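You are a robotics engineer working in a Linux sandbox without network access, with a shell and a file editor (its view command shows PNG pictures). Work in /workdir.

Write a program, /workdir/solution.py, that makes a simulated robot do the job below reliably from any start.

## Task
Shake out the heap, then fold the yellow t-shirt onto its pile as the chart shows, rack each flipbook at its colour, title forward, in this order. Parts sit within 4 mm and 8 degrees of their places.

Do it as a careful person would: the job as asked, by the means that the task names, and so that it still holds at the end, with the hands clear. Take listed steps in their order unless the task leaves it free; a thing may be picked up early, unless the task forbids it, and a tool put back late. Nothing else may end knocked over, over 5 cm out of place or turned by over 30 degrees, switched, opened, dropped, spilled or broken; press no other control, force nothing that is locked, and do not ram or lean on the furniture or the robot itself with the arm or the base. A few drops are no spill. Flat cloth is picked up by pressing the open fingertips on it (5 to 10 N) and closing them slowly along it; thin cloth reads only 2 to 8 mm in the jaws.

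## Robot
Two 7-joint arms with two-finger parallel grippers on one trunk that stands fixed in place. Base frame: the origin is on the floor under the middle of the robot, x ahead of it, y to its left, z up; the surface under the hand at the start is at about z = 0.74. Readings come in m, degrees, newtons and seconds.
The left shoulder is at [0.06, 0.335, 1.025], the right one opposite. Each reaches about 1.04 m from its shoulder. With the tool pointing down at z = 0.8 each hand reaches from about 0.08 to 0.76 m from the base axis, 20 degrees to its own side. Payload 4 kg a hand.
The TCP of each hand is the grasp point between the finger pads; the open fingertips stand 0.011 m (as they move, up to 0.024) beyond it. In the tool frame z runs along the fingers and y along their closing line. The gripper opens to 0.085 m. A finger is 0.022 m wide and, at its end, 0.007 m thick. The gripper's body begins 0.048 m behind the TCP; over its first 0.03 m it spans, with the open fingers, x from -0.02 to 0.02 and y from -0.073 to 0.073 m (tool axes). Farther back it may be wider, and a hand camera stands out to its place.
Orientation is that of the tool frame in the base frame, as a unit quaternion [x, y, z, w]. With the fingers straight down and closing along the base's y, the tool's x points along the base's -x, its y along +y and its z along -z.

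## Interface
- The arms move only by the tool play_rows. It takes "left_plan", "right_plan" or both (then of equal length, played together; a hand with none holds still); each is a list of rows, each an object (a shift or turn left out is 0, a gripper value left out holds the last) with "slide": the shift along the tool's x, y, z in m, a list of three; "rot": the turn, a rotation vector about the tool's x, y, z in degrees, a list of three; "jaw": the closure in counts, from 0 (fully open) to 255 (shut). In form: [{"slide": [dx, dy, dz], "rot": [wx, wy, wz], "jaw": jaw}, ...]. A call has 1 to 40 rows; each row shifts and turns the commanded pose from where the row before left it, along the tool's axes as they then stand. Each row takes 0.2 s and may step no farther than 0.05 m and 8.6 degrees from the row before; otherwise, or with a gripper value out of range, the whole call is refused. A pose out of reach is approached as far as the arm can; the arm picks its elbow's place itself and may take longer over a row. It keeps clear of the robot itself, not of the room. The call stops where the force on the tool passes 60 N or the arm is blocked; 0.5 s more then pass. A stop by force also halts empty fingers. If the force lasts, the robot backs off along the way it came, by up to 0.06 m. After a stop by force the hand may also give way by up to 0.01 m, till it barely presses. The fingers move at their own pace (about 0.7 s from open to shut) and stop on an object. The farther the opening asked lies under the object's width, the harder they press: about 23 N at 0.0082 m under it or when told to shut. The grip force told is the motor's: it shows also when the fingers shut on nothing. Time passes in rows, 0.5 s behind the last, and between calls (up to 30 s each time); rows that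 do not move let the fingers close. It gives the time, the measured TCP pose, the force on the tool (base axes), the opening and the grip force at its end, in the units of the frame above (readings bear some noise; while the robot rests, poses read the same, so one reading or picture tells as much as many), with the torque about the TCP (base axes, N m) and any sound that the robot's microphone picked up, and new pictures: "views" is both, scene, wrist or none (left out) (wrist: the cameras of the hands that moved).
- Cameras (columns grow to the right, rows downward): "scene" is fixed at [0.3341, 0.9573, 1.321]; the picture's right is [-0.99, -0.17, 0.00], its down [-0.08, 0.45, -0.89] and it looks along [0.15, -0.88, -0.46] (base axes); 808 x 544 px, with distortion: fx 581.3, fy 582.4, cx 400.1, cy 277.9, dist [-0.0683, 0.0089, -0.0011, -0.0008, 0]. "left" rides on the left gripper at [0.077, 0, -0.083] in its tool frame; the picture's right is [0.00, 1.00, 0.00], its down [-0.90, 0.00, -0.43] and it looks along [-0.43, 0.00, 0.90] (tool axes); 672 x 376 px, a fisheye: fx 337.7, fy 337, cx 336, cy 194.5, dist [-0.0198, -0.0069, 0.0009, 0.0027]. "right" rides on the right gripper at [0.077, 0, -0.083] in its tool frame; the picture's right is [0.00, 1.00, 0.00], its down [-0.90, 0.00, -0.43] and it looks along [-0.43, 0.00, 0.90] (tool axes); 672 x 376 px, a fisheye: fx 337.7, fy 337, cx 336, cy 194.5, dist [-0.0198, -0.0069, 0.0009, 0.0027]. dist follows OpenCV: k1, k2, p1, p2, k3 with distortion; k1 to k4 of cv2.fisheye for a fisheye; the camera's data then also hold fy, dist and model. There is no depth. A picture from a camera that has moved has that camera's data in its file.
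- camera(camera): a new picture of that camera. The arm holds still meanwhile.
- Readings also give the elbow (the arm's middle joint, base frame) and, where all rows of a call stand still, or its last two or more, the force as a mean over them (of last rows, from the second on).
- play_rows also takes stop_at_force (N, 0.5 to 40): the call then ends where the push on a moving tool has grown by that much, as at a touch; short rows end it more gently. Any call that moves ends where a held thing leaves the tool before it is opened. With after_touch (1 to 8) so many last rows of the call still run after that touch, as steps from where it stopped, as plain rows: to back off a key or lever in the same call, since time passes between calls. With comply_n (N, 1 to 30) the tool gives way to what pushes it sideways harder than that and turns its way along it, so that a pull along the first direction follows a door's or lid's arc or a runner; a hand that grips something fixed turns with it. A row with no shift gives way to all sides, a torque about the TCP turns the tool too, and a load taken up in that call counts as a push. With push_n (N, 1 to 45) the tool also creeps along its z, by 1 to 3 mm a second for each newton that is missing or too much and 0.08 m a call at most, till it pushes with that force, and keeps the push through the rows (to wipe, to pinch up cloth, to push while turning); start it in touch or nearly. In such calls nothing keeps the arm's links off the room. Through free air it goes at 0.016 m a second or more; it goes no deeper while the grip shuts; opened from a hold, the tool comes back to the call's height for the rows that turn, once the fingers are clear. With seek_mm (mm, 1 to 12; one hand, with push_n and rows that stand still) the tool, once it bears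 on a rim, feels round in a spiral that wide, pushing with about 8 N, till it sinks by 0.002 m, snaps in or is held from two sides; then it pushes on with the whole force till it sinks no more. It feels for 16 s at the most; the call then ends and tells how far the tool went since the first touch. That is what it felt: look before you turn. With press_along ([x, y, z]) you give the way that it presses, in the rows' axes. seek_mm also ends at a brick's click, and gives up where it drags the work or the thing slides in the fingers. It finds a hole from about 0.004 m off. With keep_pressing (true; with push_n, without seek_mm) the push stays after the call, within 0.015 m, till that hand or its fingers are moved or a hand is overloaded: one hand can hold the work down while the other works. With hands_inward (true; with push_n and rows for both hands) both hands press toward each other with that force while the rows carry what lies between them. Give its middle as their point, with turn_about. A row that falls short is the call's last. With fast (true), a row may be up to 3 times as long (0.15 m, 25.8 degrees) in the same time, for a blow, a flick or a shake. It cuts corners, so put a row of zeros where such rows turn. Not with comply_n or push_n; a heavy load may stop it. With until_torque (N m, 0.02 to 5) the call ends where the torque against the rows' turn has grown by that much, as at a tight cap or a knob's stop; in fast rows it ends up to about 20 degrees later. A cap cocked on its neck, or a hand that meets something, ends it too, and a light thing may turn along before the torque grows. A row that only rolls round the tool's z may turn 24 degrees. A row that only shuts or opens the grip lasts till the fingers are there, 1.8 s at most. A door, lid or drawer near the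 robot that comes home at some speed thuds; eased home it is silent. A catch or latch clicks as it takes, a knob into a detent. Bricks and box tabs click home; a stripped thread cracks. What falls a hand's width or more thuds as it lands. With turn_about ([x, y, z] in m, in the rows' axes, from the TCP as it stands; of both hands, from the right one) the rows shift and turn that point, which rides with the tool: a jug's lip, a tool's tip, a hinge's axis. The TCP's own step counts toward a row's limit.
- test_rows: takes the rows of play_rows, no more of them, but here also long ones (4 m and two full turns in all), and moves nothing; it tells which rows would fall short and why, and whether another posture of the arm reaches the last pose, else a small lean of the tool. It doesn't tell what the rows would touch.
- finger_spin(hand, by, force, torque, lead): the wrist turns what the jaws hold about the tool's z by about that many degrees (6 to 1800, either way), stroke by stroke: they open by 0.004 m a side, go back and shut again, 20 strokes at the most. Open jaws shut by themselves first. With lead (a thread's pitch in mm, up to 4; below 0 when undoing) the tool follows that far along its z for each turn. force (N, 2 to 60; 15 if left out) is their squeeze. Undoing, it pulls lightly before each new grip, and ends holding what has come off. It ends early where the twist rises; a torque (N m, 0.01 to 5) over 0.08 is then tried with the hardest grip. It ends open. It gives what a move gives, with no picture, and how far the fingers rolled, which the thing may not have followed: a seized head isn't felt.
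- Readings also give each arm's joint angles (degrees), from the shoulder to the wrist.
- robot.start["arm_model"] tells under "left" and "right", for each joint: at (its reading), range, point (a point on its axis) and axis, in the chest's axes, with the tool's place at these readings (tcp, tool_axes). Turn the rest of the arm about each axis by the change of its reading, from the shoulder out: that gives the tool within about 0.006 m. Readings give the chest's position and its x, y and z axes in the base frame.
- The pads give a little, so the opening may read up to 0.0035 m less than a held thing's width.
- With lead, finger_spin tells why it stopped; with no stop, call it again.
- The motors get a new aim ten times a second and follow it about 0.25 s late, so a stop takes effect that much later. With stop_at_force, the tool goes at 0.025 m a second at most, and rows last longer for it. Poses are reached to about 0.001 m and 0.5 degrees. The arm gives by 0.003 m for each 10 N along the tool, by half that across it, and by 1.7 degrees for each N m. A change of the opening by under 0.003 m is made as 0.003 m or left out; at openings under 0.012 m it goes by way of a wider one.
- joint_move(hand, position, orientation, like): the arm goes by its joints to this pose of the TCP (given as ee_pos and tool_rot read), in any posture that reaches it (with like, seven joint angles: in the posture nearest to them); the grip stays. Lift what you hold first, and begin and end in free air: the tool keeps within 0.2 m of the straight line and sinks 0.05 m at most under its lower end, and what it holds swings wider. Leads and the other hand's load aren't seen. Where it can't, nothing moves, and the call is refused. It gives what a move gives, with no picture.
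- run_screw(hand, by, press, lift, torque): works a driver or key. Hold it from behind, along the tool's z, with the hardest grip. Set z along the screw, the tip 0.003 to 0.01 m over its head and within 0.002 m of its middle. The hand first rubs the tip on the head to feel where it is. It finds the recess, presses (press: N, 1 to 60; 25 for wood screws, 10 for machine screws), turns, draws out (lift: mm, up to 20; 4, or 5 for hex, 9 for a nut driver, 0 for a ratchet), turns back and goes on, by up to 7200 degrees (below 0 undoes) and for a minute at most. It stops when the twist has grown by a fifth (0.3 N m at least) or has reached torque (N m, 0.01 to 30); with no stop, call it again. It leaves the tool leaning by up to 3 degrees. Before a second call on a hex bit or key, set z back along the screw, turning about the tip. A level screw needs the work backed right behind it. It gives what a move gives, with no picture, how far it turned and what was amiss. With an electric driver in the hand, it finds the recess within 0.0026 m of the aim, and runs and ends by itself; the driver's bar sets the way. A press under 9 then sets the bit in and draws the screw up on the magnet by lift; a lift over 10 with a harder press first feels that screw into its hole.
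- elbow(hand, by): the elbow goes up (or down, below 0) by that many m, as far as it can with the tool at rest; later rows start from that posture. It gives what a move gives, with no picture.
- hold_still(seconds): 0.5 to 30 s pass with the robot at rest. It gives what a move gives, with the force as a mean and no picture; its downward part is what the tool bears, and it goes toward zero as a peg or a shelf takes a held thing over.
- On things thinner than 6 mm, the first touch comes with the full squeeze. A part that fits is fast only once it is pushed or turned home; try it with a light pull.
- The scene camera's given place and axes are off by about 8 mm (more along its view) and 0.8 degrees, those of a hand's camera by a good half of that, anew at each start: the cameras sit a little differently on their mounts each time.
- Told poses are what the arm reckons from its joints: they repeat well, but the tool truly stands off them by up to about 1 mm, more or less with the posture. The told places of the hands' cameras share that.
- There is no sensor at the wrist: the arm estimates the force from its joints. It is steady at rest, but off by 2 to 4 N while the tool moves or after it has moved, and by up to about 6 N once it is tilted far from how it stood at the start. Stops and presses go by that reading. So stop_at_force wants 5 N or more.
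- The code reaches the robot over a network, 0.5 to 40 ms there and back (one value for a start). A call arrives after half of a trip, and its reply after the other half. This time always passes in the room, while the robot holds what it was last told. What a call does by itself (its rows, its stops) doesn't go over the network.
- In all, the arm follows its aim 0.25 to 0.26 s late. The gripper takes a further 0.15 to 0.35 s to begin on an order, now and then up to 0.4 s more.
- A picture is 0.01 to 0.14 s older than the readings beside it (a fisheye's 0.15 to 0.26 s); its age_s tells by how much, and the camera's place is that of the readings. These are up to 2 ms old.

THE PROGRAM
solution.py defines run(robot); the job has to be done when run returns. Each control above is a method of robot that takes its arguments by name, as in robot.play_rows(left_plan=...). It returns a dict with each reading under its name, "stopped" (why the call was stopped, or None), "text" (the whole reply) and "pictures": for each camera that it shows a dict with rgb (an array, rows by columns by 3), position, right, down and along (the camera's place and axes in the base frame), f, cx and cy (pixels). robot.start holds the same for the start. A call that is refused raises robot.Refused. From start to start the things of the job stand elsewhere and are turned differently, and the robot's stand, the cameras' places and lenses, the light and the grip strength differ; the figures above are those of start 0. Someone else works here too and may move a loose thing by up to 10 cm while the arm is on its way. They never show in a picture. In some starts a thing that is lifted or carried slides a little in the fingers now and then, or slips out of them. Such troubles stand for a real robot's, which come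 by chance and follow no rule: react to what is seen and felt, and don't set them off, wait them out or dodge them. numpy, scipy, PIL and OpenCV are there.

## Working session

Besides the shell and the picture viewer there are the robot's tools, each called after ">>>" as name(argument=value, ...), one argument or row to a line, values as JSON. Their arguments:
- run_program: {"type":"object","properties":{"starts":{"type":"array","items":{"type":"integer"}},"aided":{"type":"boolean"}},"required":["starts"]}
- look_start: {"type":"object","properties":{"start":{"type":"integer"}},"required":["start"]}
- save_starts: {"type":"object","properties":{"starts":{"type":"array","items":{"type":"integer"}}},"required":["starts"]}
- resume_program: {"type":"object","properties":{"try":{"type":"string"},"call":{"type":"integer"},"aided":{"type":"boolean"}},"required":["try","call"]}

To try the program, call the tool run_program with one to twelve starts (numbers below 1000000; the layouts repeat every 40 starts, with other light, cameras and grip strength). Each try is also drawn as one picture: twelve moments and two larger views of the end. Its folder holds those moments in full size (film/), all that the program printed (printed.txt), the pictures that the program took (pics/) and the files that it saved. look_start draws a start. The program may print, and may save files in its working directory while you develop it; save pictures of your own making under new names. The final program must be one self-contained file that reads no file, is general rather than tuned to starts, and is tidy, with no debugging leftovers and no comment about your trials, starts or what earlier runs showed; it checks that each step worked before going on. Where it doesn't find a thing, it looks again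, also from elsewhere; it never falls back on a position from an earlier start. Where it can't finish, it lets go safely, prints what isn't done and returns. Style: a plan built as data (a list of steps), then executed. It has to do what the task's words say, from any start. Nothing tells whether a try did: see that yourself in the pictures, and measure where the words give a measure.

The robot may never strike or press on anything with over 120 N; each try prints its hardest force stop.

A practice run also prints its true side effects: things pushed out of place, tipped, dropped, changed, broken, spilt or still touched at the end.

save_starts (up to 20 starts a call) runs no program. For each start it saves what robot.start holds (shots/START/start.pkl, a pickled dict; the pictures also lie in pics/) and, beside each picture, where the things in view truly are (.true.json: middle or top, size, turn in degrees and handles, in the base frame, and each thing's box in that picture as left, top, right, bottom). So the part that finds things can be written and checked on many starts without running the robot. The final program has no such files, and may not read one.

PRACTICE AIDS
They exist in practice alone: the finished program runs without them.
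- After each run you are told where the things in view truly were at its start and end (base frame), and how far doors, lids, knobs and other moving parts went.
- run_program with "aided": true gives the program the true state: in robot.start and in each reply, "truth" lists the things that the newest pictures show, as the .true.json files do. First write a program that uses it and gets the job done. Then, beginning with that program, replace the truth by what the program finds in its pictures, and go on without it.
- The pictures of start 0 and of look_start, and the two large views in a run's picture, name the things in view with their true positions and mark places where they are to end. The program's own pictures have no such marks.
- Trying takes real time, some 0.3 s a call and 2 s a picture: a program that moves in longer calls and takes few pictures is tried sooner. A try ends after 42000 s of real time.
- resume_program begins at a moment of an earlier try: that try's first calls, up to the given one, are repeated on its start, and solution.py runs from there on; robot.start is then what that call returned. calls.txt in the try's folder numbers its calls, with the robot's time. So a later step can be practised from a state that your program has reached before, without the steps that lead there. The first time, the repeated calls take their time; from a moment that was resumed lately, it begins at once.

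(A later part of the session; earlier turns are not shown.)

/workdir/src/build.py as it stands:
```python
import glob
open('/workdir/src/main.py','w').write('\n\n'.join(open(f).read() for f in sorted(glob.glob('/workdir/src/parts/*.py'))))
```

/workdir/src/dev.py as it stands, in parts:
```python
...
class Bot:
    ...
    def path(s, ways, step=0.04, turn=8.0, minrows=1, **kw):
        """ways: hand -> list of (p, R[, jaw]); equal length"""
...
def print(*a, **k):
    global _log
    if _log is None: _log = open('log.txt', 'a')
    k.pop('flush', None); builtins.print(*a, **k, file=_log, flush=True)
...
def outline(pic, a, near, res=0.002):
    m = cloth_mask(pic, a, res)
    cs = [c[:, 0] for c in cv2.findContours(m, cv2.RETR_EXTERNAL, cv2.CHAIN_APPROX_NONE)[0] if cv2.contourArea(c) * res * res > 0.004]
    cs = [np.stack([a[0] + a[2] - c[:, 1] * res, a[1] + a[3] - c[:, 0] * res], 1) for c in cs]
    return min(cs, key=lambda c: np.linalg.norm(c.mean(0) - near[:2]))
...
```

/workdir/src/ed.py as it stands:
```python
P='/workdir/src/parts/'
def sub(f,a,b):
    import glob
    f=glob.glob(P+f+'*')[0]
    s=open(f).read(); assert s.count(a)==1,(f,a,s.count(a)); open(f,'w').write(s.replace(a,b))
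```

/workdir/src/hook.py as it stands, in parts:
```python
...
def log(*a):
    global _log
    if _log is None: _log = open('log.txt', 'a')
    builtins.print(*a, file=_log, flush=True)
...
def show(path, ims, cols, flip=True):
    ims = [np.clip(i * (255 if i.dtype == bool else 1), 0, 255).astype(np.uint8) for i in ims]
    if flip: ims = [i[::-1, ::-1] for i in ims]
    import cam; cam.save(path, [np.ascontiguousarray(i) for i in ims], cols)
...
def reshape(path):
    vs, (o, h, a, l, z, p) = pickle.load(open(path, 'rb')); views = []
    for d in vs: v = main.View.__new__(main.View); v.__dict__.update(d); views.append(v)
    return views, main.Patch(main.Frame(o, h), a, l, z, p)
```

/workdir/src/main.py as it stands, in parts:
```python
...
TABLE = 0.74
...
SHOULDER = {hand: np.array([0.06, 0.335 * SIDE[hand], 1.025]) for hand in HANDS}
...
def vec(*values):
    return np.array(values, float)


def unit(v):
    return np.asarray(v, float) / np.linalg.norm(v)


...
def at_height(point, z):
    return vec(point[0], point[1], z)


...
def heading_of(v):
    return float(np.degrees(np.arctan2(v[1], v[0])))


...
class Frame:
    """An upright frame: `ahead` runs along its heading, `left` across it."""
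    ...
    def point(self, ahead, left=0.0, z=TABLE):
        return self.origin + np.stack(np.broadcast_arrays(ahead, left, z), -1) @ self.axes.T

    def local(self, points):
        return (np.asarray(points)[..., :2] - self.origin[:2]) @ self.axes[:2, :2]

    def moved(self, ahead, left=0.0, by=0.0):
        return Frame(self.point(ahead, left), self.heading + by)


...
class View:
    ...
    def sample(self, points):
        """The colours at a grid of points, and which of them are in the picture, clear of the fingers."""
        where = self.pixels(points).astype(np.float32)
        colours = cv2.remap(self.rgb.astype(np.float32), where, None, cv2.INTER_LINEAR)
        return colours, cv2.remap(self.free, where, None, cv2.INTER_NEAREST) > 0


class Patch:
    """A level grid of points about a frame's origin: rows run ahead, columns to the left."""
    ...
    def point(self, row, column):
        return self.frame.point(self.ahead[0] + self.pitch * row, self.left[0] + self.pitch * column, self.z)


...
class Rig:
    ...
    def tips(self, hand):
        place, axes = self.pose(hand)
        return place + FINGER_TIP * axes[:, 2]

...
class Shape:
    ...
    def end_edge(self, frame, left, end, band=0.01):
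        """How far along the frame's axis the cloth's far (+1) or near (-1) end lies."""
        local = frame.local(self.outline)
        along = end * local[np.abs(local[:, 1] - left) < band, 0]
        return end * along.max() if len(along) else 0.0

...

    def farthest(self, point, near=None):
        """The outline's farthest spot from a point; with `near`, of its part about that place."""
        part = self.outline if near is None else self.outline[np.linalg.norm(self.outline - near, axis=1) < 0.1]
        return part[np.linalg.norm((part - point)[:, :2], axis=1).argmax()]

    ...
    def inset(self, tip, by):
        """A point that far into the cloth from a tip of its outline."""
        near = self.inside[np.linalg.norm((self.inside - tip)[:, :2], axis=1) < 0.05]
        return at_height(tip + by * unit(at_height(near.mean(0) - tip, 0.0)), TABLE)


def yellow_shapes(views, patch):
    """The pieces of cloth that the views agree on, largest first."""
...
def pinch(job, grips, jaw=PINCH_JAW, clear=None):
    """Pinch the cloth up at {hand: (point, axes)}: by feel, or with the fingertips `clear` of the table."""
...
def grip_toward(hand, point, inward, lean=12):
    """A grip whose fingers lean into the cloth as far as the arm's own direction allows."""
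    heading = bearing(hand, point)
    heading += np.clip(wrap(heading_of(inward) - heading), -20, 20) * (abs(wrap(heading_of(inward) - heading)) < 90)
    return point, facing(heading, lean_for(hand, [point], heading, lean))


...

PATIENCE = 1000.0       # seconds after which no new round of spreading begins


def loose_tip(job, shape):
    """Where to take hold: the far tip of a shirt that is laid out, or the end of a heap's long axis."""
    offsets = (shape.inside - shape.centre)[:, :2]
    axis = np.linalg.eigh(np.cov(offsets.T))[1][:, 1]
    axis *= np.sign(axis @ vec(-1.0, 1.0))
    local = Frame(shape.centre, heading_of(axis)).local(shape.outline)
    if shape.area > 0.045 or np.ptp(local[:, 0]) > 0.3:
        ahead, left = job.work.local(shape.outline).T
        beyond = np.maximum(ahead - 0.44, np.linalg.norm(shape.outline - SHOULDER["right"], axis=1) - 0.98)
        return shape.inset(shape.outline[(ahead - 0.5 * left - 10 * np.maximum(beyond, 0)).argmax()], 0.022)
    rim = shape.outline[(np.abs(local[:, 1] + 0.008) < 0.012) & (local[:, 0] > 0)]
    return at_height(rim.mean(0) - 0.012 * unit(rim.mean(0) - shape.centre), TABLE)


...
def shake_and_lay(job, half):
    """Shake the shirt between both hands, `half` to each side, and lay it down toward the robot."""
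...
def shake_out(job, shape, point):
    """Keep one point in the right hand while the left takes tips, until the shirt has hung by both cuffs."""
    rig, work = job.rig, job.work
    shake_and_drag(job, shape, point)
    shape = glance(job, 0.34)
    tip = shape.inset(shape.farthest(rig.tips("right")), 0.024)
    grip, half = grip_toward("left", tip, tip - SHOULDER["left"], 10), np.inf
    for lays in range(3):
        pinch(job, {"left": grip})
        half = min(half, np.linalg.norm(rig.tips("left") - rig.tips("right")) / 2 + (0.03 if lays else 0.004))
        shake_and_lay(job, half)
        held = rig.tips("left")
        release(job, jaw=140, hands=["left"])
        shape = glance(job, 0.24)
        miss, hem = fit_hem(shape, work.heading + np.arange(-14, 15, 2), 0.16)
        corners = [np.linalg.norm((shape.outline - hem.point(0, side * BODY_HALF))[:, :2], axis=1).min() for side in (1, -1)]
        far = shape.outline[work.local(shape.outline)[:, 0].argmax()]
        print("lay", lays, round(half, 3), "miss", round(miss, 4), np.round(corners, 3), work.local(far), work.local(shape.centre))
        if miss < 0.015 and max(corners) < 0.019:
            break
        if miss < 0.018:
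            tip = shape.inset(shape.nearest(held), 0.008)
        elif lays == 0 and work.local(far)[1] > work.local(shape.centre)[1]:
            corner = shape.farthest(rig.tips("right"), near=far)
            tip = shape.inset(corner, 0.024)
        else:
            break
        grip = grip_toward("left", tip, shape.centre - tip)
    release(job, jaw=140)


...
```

```bash
cd /workdir && cat > tmp/t31.py <<'EOF'
import sys,glob,re; sys.path.insert(0,'/workdir/src')
from hook import *
import ast
ims=[]
class J: pass
for d in sorted(glob.glob('/workdir/runs/02[3-6]_start*')):
    L=open(d+'/log.txt').read().split('\n')
    i=[k for k,l in enumerate(L) if l.startswith('STEP shake')]
    if not i: continue
    n0=int(L[i[0]].split()[-1])
    pin=[int(l.split()[0]) for l in L[i[0]:] if 'press_and_pinch' in l]
    vs=[p for p in sorted(glob.glob(d+'/v*.pkl')) if n0<int(p[-7:-4])<pin[0]]
    if not vs: continue
    T=[ast.literal_eval(l.split('TRUTH')[1]) for l in L[:i[0]+40] if 'TRUTH' in l]
    if not T: continue
    T=T[-1]
    views,P=reshape(vs[-1]); sh=yellow_shapes(views,P)[0]
    job=J(); job.work=Frame(vec(0.3,0))
    g=loose_tip(job,sh)
    c=np.array(T['own_corners']); 
    # heap frame from truth: cuff corner -> other cuff corner
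    F=Frame(c[2],heading_of(c[3]-c[2]))
    print(d[-11:],len(views),'grip',F.local(g),'centre',F.local(sh.centre),'area %.4f'%sh.area,'head %.0f'%F.heading, 'len %.3f'%np.linalg.norm(c[3]-c[2]),'neck',F.local(T['neck']))
    if d.split('/')[-1].startswith('026'):
        Q=Patch(F.moved(0.07),0.15,0.15,TABLE+0.004,0.001)
        im=views[0].sample(Q.points)[0].copy()
        def mark(p,col,r):
            l=Q.frame.local(p); cv2.circle(im,(int((l[1]-Q.left[0])/Q.pitch),int((l[0]-Q.ahead[0])/Q.pitch)),r,col,-1)
        for p in sh.outline: mark(p,(0,0,255),0)
        mark(g,(255,0,0),3); mark(c[2],(0,255,0),3)
        ims.append(im)
show('/workdir/tmp/m.png',ims,4)
EOF
python3 tmp/t31.py
```

```text
/023_start1 2 grip [-0.0015 -0.0776] centre [-0.1008 -0.0999] area 0.0279 head 102 len 0.384 neck [ 0.1816 -0.0777]
023_start13 2 grip [ 0.0263 -0.0895] centre [-0.0739 -0.0941] area 0.0288 head 102 len 0.410 neck [ 0.1641 -0.0731]
/023_start2 2 grip [ 0.0381 -0.0358] centre [-0.0494 -0.083 ] area 0.0286 head 102 len 0.385 neck [ 0.1675 -0.0914]
023_start28 2 grip [ 0.0593 -0.0725] centre [-0.0398 -0.0965] area 0.0302 head 100 len 0.397 neck [ 0.1654 -0.0924]
023_start31 2 grip [ 0.0224 -0.0862] centre [-0.0762 -0.1131] area 0.0280 head 106 len 0.388 neck [ 0.1646 -0.1034]
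/023_start6 2 grip [ 0.0188 -0.041 ] centre [-0.0698 -0.088 ] area 0.0290 head 95 len 0.404 neck [ 0.1789 -0.0794]
/023_start7 2 grip [ 0.0312 -0.0133] centre [-0.0608 -0.0519] area 0.0287 head 91 len 0.396 neck [ 0.171  -0.0832]
/024_start0 2 grip [ 0.0374 -0.0042] centre [-0.0416 -0.0647] area 0.0283 head 96 len 0.400 neck [ 0.1757 -0.0519]
024_start13 2 grip [ 0.0258 -0.0895] centre [-0.0743 -0.0927] area 0.0287 head 104 len 0.415 neck [ 0.1943 -0.0849]
024_start19 2 grip [ 0.0324 -0.0431] centre [-0.0573 -0.0886] area 0.0288 head 92 len 0.397 neck [ 0.194  -0.0029]
/024_start2 2 grip [ 0.0432 -0.0286] centre [-0.0418 -0.0815] area 0.0288 head 99 len 0.390 neck [ 0.1593 -0.1155]
024_start22 2 grip [-0.0144 -0.0076] centre [-0.0965 -0.064 ] area 0.0288 head 99 len 0.395 neck [ 0.1634 -0.0556]
024_start24 2 grip [ 0.0295 -0.0293] centre [-0.0497 -0.0909] area 0.0288 head 102 len 0.395 neck [ 0.1814 -0.0873]
024_start28 2 grip [ 0.0733 -0.0529] centre [-0.0244 -0.078 ] area 0.0298 head 98 len 0.417 neck [ 0.1779 -0.0548]
/024_start3 2 grip [ 0.0445 -0.0639] centre [-0.0365 -0.1223] area 0.0288 head 95 len 0.395 neck [ 0.1711 -0.1025]
024_start31 2 grip [ 0.034  -0.0899] centre [-0.0621 -0.1245] area 0.0278 head 102 len 0.392 neck [ 0.1544 -0.0931]
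024_start37 2 grip [ 0.0361 -0.0694] centre [-0.0359 -0.1396] area 0.0289 head 98 len 0.368 neck [ 0.1911 -0.0198]
024_start39 2 grip [ 0.0183 -0.0758] centre [-0.0742 -0.1126] area 0.0288 head 105 len 0.393 neck [ 0.1729 -0.0937]
/024_start7 2 grip [ 0.0226 -0.0314] centre [-0.0718 -0.0647] area 0.0288 head 94 len 0.405 neck [ 0.1714 -0.0897]
025_start10 2 grip [ 0.0305 -0.0145] centre [-0.0503 -0.0741] area 0.0290 head 100 len 0.387 neck [ 0.1648 -0.1179]
025_start12 2 grip [ 0.0576 -0.0616] centre [-0.0267 -0.1157] area 0.0286 head 96 len 0.396 neck [ 0.1614 -0.0812]
025_start15 2 grip [-0.1254 -0.1309] centre [-0.2005 -0.1981] area 0.0297 head 75 len 0.424 neck [-0.0838 -0.0665]
025_start21 2 grip [ 0.0319 -0.0293] centre [-0.0274 -0.1099] area 0.0285 head 89 len 0.396 neck [ 0.2016 -0.0244]
025_start26 2 grip [ 0.0205 -0.1024] centre [-0.0789 -0.1131] area 0.0286 head 104 len 0.402 neck [ 0.1763 -0.1046]
025_start29 2 grip [ 0.0515 -0.0071] centre [-0.0302 -0.0655] area 0.0290 head 99 len 0.385 neck [ 0.1607 -0.1136]
025_start32 2 grip [ 0.0259 -0.0415] centre [-0.0613 -0.0908] area 0.0292 head 102 len 0.400 neck [ 0.1706 -0.1074]
025_start33 2 grip [ 0.0357 -0.0533] centre [-0.0602 -0.0834] area 0.0288 head 100 len 0.400 neck [ 0.1692 -0.1059]
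025_start34 2 grip [ 0.1126 -0.0187] centre [ 0.0221 -0.0624] area 0.0289 head 102 len 0.391 neck [ 0.1674 -0.1015]
/025_start4 2 grip [ 0.023  -0.0499] centre [-0.0671 -0.0943] area 0.0287 head 100 len 0.398 neck [ 0.1703 -0.1089]
/025_start5 2 grip [ 0.0095 -0.0198] centre [-0.07  -0.081] area 0.0290 head 96 len 0.389 neck [ 0.1565 -0.0922]
/025_start9 2 grip [ 0.0257 -0.0334] centre [-0.0707 -0.0606] area 0.0287 head 103 len 0.387 neck [ 0.1743 -0.0922]
026_start48 2 grip [-0.     -0.0576] centre [-0.0488 -0.1475] area 0.0268 head 92 len 0.357 neck [ 0.1958 -0.0922]
026_start51 2 grip [ 0.0205 -0.0258] centre [-0.0562 -0.0907] area 0.0291 head 89 len 0.403 neck [0.1658 0.0922]
026_start54 2 grip [ 0.0446 -0.0641] centre [-0.0316 -0.1298] area 0.0280 head 98 len 0.394 neck [ 0.1662 -0.1104]
026_start59 2 grip [ 0.0215 -0.0551] centre [-0.0745 -0.0828] area 0.0288 head 102 len 0.395 neck [ 0.1629 -0.0739]
026_start60 2 grip [ 0.0371 -0.0292] centre [-0.0167 -0.114 ] area 0.0294 head 92 len 0.401 neck [ 0.1907 -0.0642]
026_start61 2 grip [ 0.0198 -0.0347] centre [-0.0567 -0.0987] area 0.0287 head 103 len 0.393 neck [ 0.1646 -0.1103]
026_start64 2 grip [ 0.0343 -0.0311] centre [-0.0343 -0.104 ] area 0.0286 head 94 len 0.394 neck [ 0.1542 -0.043 ]
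026_start65 2 grip [ 0.0243 -0.0448] centre [-0.0664 -0.0873] area 0.0287 head 102 len 0.400 neck [ 0.175  -0.1042]
026_start71 2 grip [-0.1999 -0.0889] centre [-0.2947 -0.1231] area 0.0292 head 98 len 0.423 neck [-0.068  -0.0378]
026_start73 2 grip [ 0.0363 -0.055 ] centre [-0.0589 -0.0854] area 0.0285 head 99 len 0.402 neck [ 0.1688 -0.1063]
026_start74 2 grip [ 0.1223 -0.0054] centre [ 0.0355 -0.0562] area 0.0293 head 97 len 0.402 neck [ 0.1641 -0.0784]
026_start77 2 grip [ 0.0407 -0.0266] centre [-0.0198 -0.1033] area 0.0286 head 92 len 0.389 neck [0.1475 0.0079]
```

View /workdir/tmp/m.png

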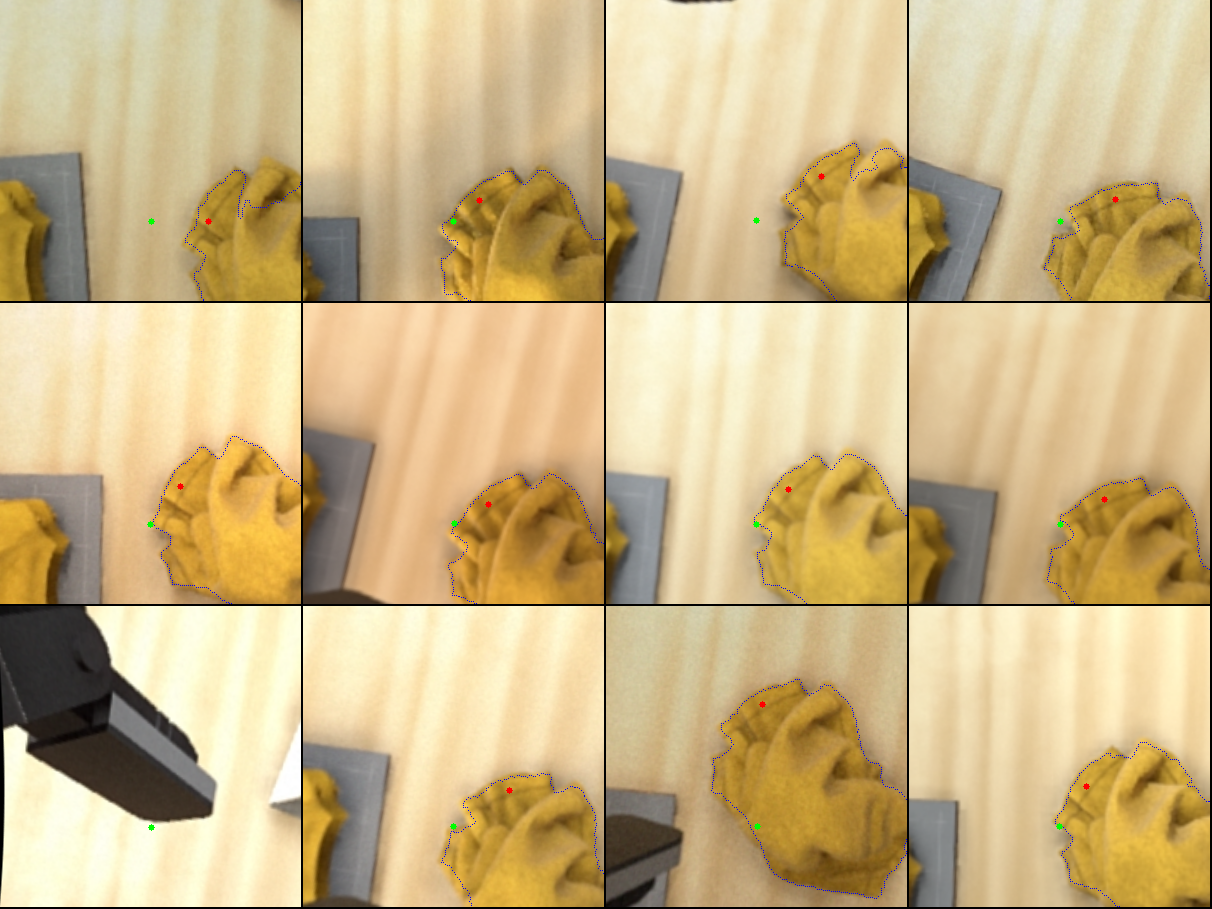

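```bash
cd /workdir && cat > tmp/t31.py <<'EOF'
import sys,glob,re; sys.path.insert(0,'/workdir/src')
from hook import *
import ast
ims=[]
class J: pass
R=[]
for d in sorted(glob.glob('/workdir/runs/02[3-6]_start*')):
    L=open(d+'/log.txt').read().split('\n')
    i=[k for k,l in enumerate(L) if l.startswith('STEP shake')]
    if not i: continue
    n0=int(L[i[0]].split()[-1])
    pk=[k for k,l in enumerate(L) if k>i[0] and 'press_and_pinch' in l][0]
    vs=[p for p in sorted(glob.glob(d+'/v*.pkl')) if n0<int(p[-7:-4])<int(L[pk].split()[0])]
    if not vs: continue
    T=[ast.literal_eval(l.split('TRUTH')[1].strip()) for l in L[:pk] if 'TRUTH' in l]
    if not T: continue
    T=T[-1]
    views,P=reshape(vs[-1]); sh=yellow_shapes(views,P)[0]
    job=J(); job.work=Frame(vec(0.3,0))
    g=loose_tip(job,sh)
    c=np.array(T['own_corners']); 
    F=Frame(c[2],heading_of(c[3]-c[2]))
    R.append(F.local(g))
    print(d[-11:],len(views),'grip',F.local(g),'centre',F.local(sh.centre),'area %.4f'%sh.area,'head %.0f'%F.heading, 'len %.3f'%np.linalg.norm(c[3]-c[2]),'neck',F.local(T['neck']))
    if d.split('/')[-1].startswith('026'):
        Q=Patch(F.moved(0.07,-0.03),0.15,0.15,TABLE+0.004,0.001)
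        im=views[0].sample(Q.points)[0].copy()
        def mark(p,col,r):
            l=Q.frame.local(p); cv2.circle(im,(int((l[1]-Q.left[0])/Q.pitch),int((l[0]-Q.ahead[0])/Q.pitch)),r,col,-1)
        for p in sh.outline: mark(p,(0,0,255),0)
        mark(g,(255,0,0),3); mark(c[2],(0,255,0),3)
        ims.append(im)
print(np.mean(R,0),np.std(R,0))
show('/workdir/tmp/m.png',ims,4)
EOF
python3 tmp/t31.py
```

```text
/023_start1 2 grip [ 0.0015 -0.033 ] centre [ 0.101  -0.0117] area 0.0279 head -77 len 0.197 neck [ 0.0516 -0.097 ]
023_start13 2 grip [ 0.0003 -0.0285] centre [ 0.0991 -0.0118] area 0.0288 head -84 len 0.196 neck [ 0.0509 -0.0964]
/023_start2 2 grip [ 0.0037 -0.0284] centre [ 0.1021 -0.0137] area 0.0286 head -58 len 0.196 neck [ 0.051  -0.0957]
023_start28 2 grip [-0.0001 -0.0308] centre [ 0.1001 -0.0123] area 0.0302 head -77 len 0.196 neck [ 0.0503 -0.0961]
023_start31 2 grip [ 0.0013 -0.0367] centre [ 0.1004 -0.0118] area 0.0280 head -72 len 0.196 neck [ 0.0515 -0.0959]
/023_start6 2 grip [-0.0004 -0.0301] centre [ 0.0987 -0.0146] area 0.0290 head -66 len 0.196 neck [ 0.0503 -0.0965]
/023_start7 2 grip [ 0.0015 -0.0303] centre [ 0.0998 -0.0136] area 0.0287 head -76 len 0.197 neck [ 0.0515 -0.0961]
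/024_start0 2 grip [-0.     -0.0287] centre [ 0.0984 -0.0142] area 0.0283 head -55 len 0.196 neck [ 0.0511 -0.0964]
024_start13 2 grip [ 0.0007 -0.0294] centre [ 0.0993 -0.0119] area 0.0287 head -84 len 0.196 neck [ 0.0509 -0.0964]
024_start19 2 grip [ 0.0009 -0.0311] centre [ 0.1    -0.0143] area 0.0288 head -71 len 0.197 neck [ 0.0511 -0.0962]
/024_start2 2 grip [ 0.002  -0.0288] centre [ 0.101  -0.0138] area 0.0288 head -58 len 0.196 neck [ 0.051  -0.0957]
024_start22 2 grip [-0.0002 -0.0314] centre [ 0.0979 -0.0142] area 0.0288 head -57 len 0.196 neck [ 0.0516 -0.0962]
024_start24 2 grip [ 0.0004 -0.028 ] centre [ 0.0995 -0.0122] area 0.0288 head -49 len 0.197 neck [ 0.0516 -0.0959]
024_start28 2 grip [ 0.0002 -0.0283] centre [ 0.0997 -0.0114] area 0.0298 head -77 len 0.196 neck [ 0.0503 -0.0961]
/024_start3 2 grip [ 0.0031 -0.0285] centre [ 0.1016 -0.0124] area 0.0288 head -58 len 0.197 neck [ 0.0507 -0.0964]
024_start31 2 grip [ 0.002 -0.035] centre [ 0.1012 -0.0105] area 0.0278 head -72 len 0.196 neck [ 0.0515 -0.0959]
024_start37 2 grip [ 0.0006 -0.031 ] centre [ 0.0995 -0.013 ] area 0.0289 head -48 len 0.196 neck [ 0.0513 -0.0967]
024_start39 2 grip [ 0.0017 -0.0303] centre [ 0.0999 -0.0134] area 0.0288 head -63 len 0.197 neck [ 0.0514 -0.0962]
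/024_start7 2 grip [ 0.0014 -0.0294] centre [ 0.1001 -0.0129] area 0.0288 head -76 len 0.197 neck [ 0.0515 -0.0961]
025_start10 2 grip [-0.0005 -0.0311] centre [ 0.0986 -0.0148] area 0.0290 head -53 len 0.197 neck [ 0.0511 -0.0965]
025_start12 2 grip [ 0.001  -0.0321] centre [ 0.0997 -0.0148] area 0.0286 head -61 len 0.196 neck [ 0.0511 -0.0963]
025_start15 2 grip [-0.0007 -0.0306] centre [ 0.0987 -0.0138] area 0.0297 head -72 len 0.196 neck [ 0.0506 -0.0956]
025_start21 2 grip [ 0.0019 -0.0294] centre [ 0.1009 -0.0146] area 0.0285 head -46 len 0.197 neck [ 0.0516 -0.0965]
025_start26 2 grip [ 0.0008 -0.0289] centre [ 0.0994 -0.0124] area 0.0286 head -80 len 0.196 neck [ 0.0508 -0.0956]
025_start29 2 grip [-0.0009 -0.0309] centre [ 0.0983 -0.0149] area 0.0290 head -55 len 0.197 neck [ 0.0512 -0.0958]
025_start32 2 grip [ 0.0031 -0.0311] centre [ 0.1019 -0.015 ] area 0.0292 head -58 len 0.196 neck [ 0.0513 -0.097 ]
025_start33 2 grip [ 0.0028 -0.029 ] centre [ 0.1019 -0.0127] area 0.0288 head -72 len 0.197 neck [ 0.0509 -0.0955]
025_start34 2 grip [ 0.0003 -0.029 ] centre [ 0.0994 -0.0121] area 0.0289 head -62 len 0.196 neck [ 0.0513 -0.0968]
/025_start4 2 grip [ 0.0016 -0.0274] centre [ 0.101  -0.0124] area 0.0287 head -63 len 0.197 neck [ 0.0508 -0.0958]
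/025_start5 2 grip [ 0.0012 -0.0313] centre [ 0.1002 -0.0153] area 0.0290 head -56 len 0.196 neck [ 0.0508 -0.0961]
/025_start9 2 grip [-0.0011 -0.0309] centre [ 0.0976 -0.0137] area 0.0287 head -71 len 0.196 neck [ 0.05  -0.096]
026_start48 2 grip [ 0.0063 -0.0438] centre [ 0.105  -0.0168] area 0.0268 head -42 len 0.197 neck [ 0.0511 -0.0964]
026_start51 2 grip [ 0.0004 -0.0298] centre [ 0.0997 -0.0141] area 0.0291 head -60 len 0.197 neck [ 0.051  -0.0961]
026_start54 2 grip [ 0.0034 -0.0328] centre [ 0.1022 -0.0139] area 0.0280 head -52 len 0.197 neck [ 0.051  -0.0956]
026_start59 2 grip [ 0.0003 -0.0296] centre [ 0.0989 -0.0137] area 0.0288 head -71 len 0.196 neck [ 0.05  -0.096]
026_start60 2 grip [ 0.0006 -0.0307] centre [ 0.0996 -0.0134] area 0.0294 head -40 len 0.197 neck [ 0.052 -0.096]
026_start61 2 grip [-0.0006 -0.028 ] centre [ 0.098  -0.0124] area 0.0287 head -46 len 0.197 neck [ 0.0509 -0.0958]
026_start64 2 grip [ 0.0004 -0.0305] centre [ 0.0991 -0.0134] area 0.0286 head -49 len 0.197 neck [ 0.0516 -0.0959]
026_start65 2 grip [-0.0007 -0.0284] centre [ 0.0982 -0.0127] area 0.0287 head -62 len 0.196 neck [ 0.0513 -0.0968]
026_start71 2 grip [ 0.0022 -0.0308] centre [ 0.1013 -0.0125] area 0.0292 head -72 len 0.196 neck [ 0.0515 -0.0959]
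026_start73 2 grip [ 0.002  -0.0298] centre [ 0.1007 -0.014 ] area 0.0285 head -72 len 0.197 neck [ 0.0509 -0.0955]
026_start74 2 grip [-0.0011 -0.0274] centre [ 0.0982 -0.0118] area 0.0293 head -62 len 0.196 neck [ 0.0508 -0.0961]
026_start77 2 grip [ 0.0049 -0.0276] centre [ 0.1006 -0.0077] area 0.0286 head -48 len 0.196 neck [ 0.0513 -0.0967]
[ 0.0011 -0.0304] [0.0016 0.0028]
```

View /workdir/tmp/m.png

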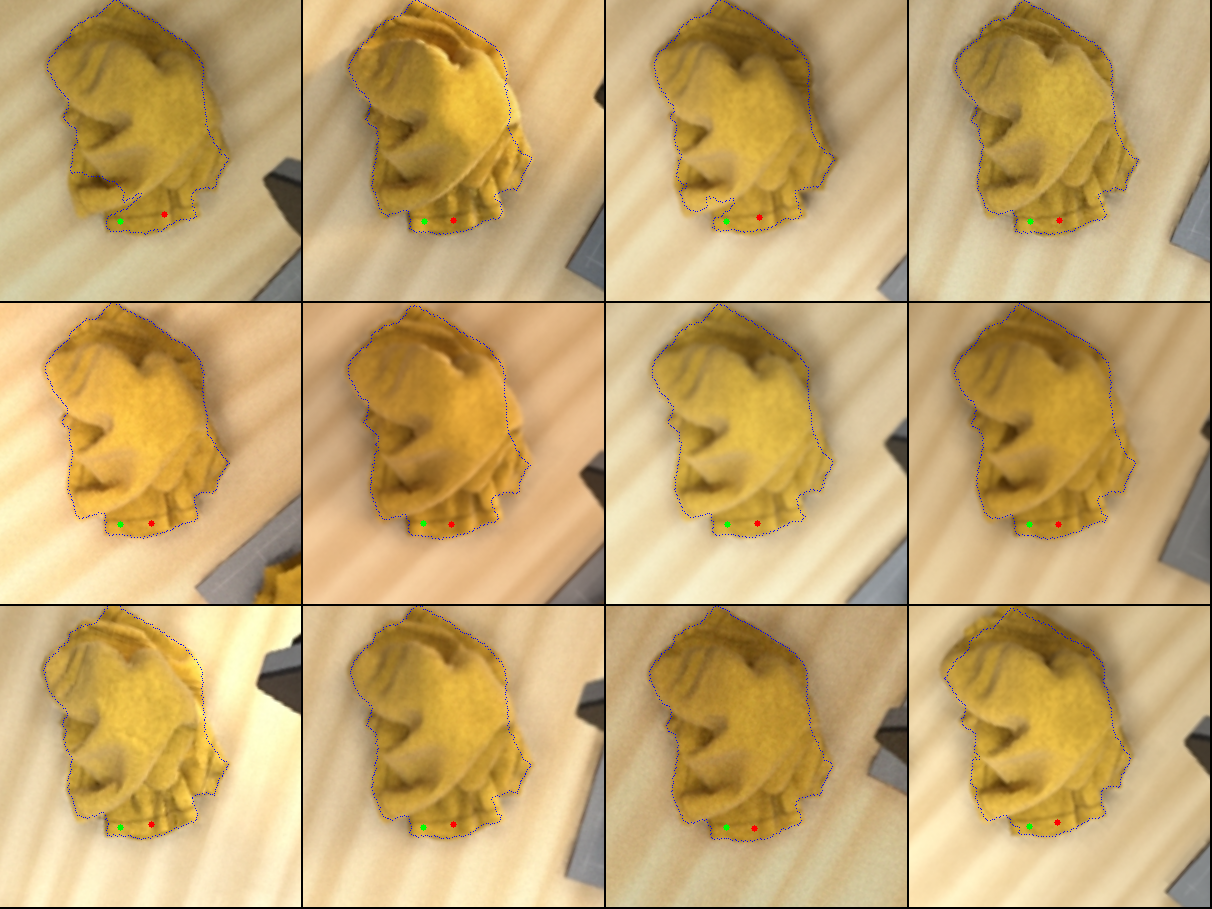

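```bash
cd /workdir && cat > tmp/t32.py <<'EOF'
import sys,glob,re; sys.path.insert(0,'/workdir/src')
from hook import *
import ast
D=[]
for d in sorted(glob.glob('/workdir/runs/02[3-6]_start*')):
    L=open(d+'/log.txt').read().split('\n')
    i=[k for k,l in enumerate(L) if l.startswith('STEP shake')]
    if not i: continue
    n0=int(L[i[0]].split()[-1])
    pk=[k for k,l in enumerate(L) if k>i[0] and 'press_and_pinch' in l][0]
    vs=[p for p in sorted(glob.glob(d+'/v*.pkl')) if n0<int(p[-7:-4])<int(L[pk].split()[0])]
    if not vs: continue
    T=[ast.literal_eval(l.split('TRUTH')[1].strip()) for l in L[:pk] if 'TRUTH' in l][-1]
    views,P=reshape(vs[-1]); sh=yellow_shapes(views,P)[0]
    c=np.array(T['own_corners']); F=Frame(c[2],heading_of(c[3]-c[2]))
    D.append((d[-11:],sh,F,views,P))
def tip(shape,mask,off):
    inside=shape.patch.points[mask]; centre=inside.mean(0)
    axis = np.linalg.eigh(np.cov((inside-centre)[:,:2].T))[1][:, 1]
    axis *= np.sign(axis @ vec(-1.0, 1.0))
    local = Frame(centre, heading_of(axis)).local(shape.outline)
    rim = shape.outline[(np.abs(local[:, 1] + off) < 0.012) & (local[:, 0] > 0)]
    return at_height(rim.mean(0) - 0.012 * unit(rim.mean(0) - centre), TABLE)
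def hull(sh):
    m=np.zeros(sh.mask.shape,np.uint8); cv2.fillConvexPoly(m,cv2.convexHull(cv2.findNonZero(sh.mask.astype(np.uint8))),1); return m>0
def union(sh,views,P):
    return np.any([yellow_shapes([v],P)[0].mask for v in views],0)
for name,f in (('plain',lambda sh,v,P:sh.mask),('hull',lambda sh,v,P:hull(sh)),('union',union)):
    M=[f(sh,v,P) for _,sh,F,v,P in D]
    for off in (0.0,0.008,0.014):
        R=np.array([F.local(tip(sh,m,off)) for (_,sh,F,v,P),m in zip(D,M)])
        print(name,off,R.mean(0),R.std(0),R.min(0),R.max(0),D[R[:,1].argmin()][0],D[R[:,1].argmax()][0])
EOF
python3 tmp/t32.py; grep -h "^lay\|^hem miss\|^Trouble" runs/026_start48/log.txt runs/026_start59/log.txt runs/026_start61/log.txt; for d in runs/026_start*; do echo $d; grep -h "^lay" $d/log.txt; done
```

```text
plain 0.0 [ 0.003  -0.0375] [0.0017 0.0026] [ 0.0003 -0.0504] [ 0.0096 -0.0342] 026_start48 026_start77
plain 0.008 [ 0.0011 -0.0304] [0.0016 0.0028] [-0.0011 -0.0438] [ 0.0063 -0.0274] 026_start48 026_start74
plain 0.014 [ 0.0007 -0.0248] [0.0025 0.0023] [-0.0022 -0.0343] [ 0.013  -0.0218] 026_start48 024_start28
hull 0.0 [ 0.0038 -0.04  ] [0.0015 0.0017] [ 0.001 -0.046] [ 0.0082 -0.0359] 026_start48 026_start77
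hull 0.008 [ 0.0017 -0.0329] [0.0018 0.0016] [-0.0007 -0.0366] [ 0.0094 -0.0295] 023_start31 026_start77
hull 0.014 [ 0.0011 -0.0274] [0.0031 0.0017] [-0.0019 -0.0315] [ 0.0164 -0.0211] 023_start31 /023_start1
union 0.0 [ 0.0033 -0.0385] [0.0016 0.0018] [ 0.0005 -0.0417] [ 0.009  -0.0336] 024_start22 024_start31
union 0.008 [ 0.0017 -0.0312] [0.0028 0.0022] [-0.0013 -0.0354] [ 0.0164 -0.0241] 025_start29 /023_start1
union 0.014 [ 0.0025 -0.0252] [0.0065 0.004 ] [-0.002  -0.0302] [ 0.0265 -0.0098] 025_start32 024_start31
hem miss 0.046527075111505424 49.92207003307047
lay 0 0.182 miss 0.0436 [0.013 0.132] [0.406 0.094] [0.2104 0.0356]
lay 1 0.182 miss 0.0232 [0.003 0.089] [0.358 0.128] [ 0.2158 -0.001 ]
hem miss 0.01661815311316866 -2.07792996692953
lay 0 0.203 miss 0.0378 [0.003 0.007] [0.352 0.084] [0.1898 0.0045]
lay 1 0.203 miss 0.0499 [0.004 0.012] [ 0.32  -0.192] [ 0.1822 -0.0095]
Trouble at 'shake the shirt out and spread it face down': the shirt would not lie flat
Trouble at 'shake the shirt out and spread it face down': the shirt would not lie flat
Trouble at 'shake the shirt out and spread it face down': the shirt would not lie flat
Trouble at 'shake the shirt out and spread it face down': the shirt would not lie flat
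hem miss 0.03509673165079774 35.68328558272903
lay 0 0.207 miss 0.0136 [0.003 0.001] [0.418 0.108] [ 0.251  -0.0199]
lay 1 0.207 miss 0.0134 [0.001 0.001] [0.408 0.114] [ 0.244  -0.0138]
lay 2 0.207 miss 0.0085 [0.001 0.001] [0.388 0.138] [0.2279 0.01  ]
hem miss 0.005617398843966064 -4.316714417270971
Trouble at 'shake the shirt out and spread it face down': the shirt would not lie flat
Trouble at 'shake the shirt out and spread it face down': the shirt would not lie flat
Trouble at 'shake the shirt out and spread it face down': the shirt would not lie flat
Trouble at 'shake the shirt out and spread it face down': the shirt would not lie flat
hem miss 0.03581489082936762 49.87829486982477
lay 0 0.205 miss 0.0117 [0.002 0.   ] [0.416 0.106] [ 0.252  -0.0071]
lay 1 0.205 miss 0.0126 [0.001 0.002] [0.414 0.132] [0.2482 0.0004]
lay 2 0.205 miss 0.0117 [0.    0.001] [0.402 0.136] [0.2369 0.0098]
hem miss 0.008146215728961641 -4.121705130175231
Trouble at 'shake the shirt out and spread it face down': the shirt would not lie flat
Trouble at 'shake the shirt out and spread it face down': the shirt would not lie flat
Trouble at 'shake the shirt out and spread it face down': the shirt would not lie flat
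Trouble at 'shake the shirt out and spread it face down': the shirt would not lie flat
Trouble at 'check the rack': 1 of the pockets lack their books
Trouble at 'rack the book of pocket 2': the book is not to be seen
Trouble at 'rack the book of pocket 2': the book is not to be seen
Trouble at 'rack the book of pocket 2': the book is not to be seen
Trouble at 'rack the book of pocket 2': the book is not to be seen
Trouble at 'check the rack': 1 of the pockets lack their books
runs/026_start48
lay 0 0.182 miss 0.0436 [0.013 0.132] [0.406 0.094] [0.2104 0.0356]
lay 1 0.182 miss 0.0232 [0.003 0.089] [0.358 0.128] [ 0.2158 -0.001 ]
lay 0 0.203 miss 0.0378 [0.003 0.007] [0.352 0.084] [0.1898 0.0045]
lay 1 0.203 miss 0.0499 [0.004 0.012] [ 0.32  -0.192] [ 0.1822 -0.0095]
runs/026_start51
lay 0 0.21 miss 0.0105 [0.    0.001] [0.4   0.102] [ 0.2426 -0.0031]
runs/026_start54
lay 0 0.205 miss 0.0073 [0.014 0.002] [0.384 0.016] [ 0.2338 -0.0069]
runs/026_start59
lay 0 0.207 miss 0.0136 [0.003 0.001] [0.418 0.108] [ 0.251  -0.0199]
lay 1 0.207 miss 0.0134 [0.001 0.001] [0.408 0.114] [ 0.244  -0.0138]
lay 2 0.207 miss 0.0085 [0.001 0.001] [0.388 0.138] [0.2279 0.01  ]
runs/026_start60
lay 0 0.204 miss 0.0104 [0.001 0.005] [0.42  0.118] [ 0.2542 -0.0032]
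runs/026_start61
lay 0 0.205 miss 0.0117 [0.002 0.   ] [0.416 0.106] [ 0.252  -0.0071]
lay 1 0.205 miss 0.0126 [0.001 0.002] [0.414 0.132] [0.2482 0.0004]
lay 2 0.205 miss 0.0117 [0.    0.001] [0.402 0.136] [0.2369 0.0098]
runs/026_start64
lay 0 0.208 miss 0.0079 [0.002 0.005] [0.374 0.08 ] [ 0.2252 -0.0095]
runs/026_start65
lay 0 0.206 miss 0.012 [0.001 0.001] [0.418 0.106] [ 0.2523 -0.0115]
lay 1 0.206 miss 0.0102 [0.001 0.001] [0.4   0.086] [0.2377 0.0012]
runs/026_start71
lay 0 0.21 miss 0.0102 [0.001 0.002] [0.384 0.114] [ 0.2267 -0.0062]
runs/026_start73
lay 0 0.208 miss 0.0104 [0.001 0.003] [0.396 0.108] [ 0.2344 -0.0056]
runs/026_start74
lay 0 0.204 miss 0.009 [0.008 0.001] [0.394 0.074] [ 0.2395 -0.0037]
runs/026_start77
lay 0 0.205 miss 0.0107 [0.006 0.001] [ 0.364 -0.16 ] [0.2159 0.0069]
```

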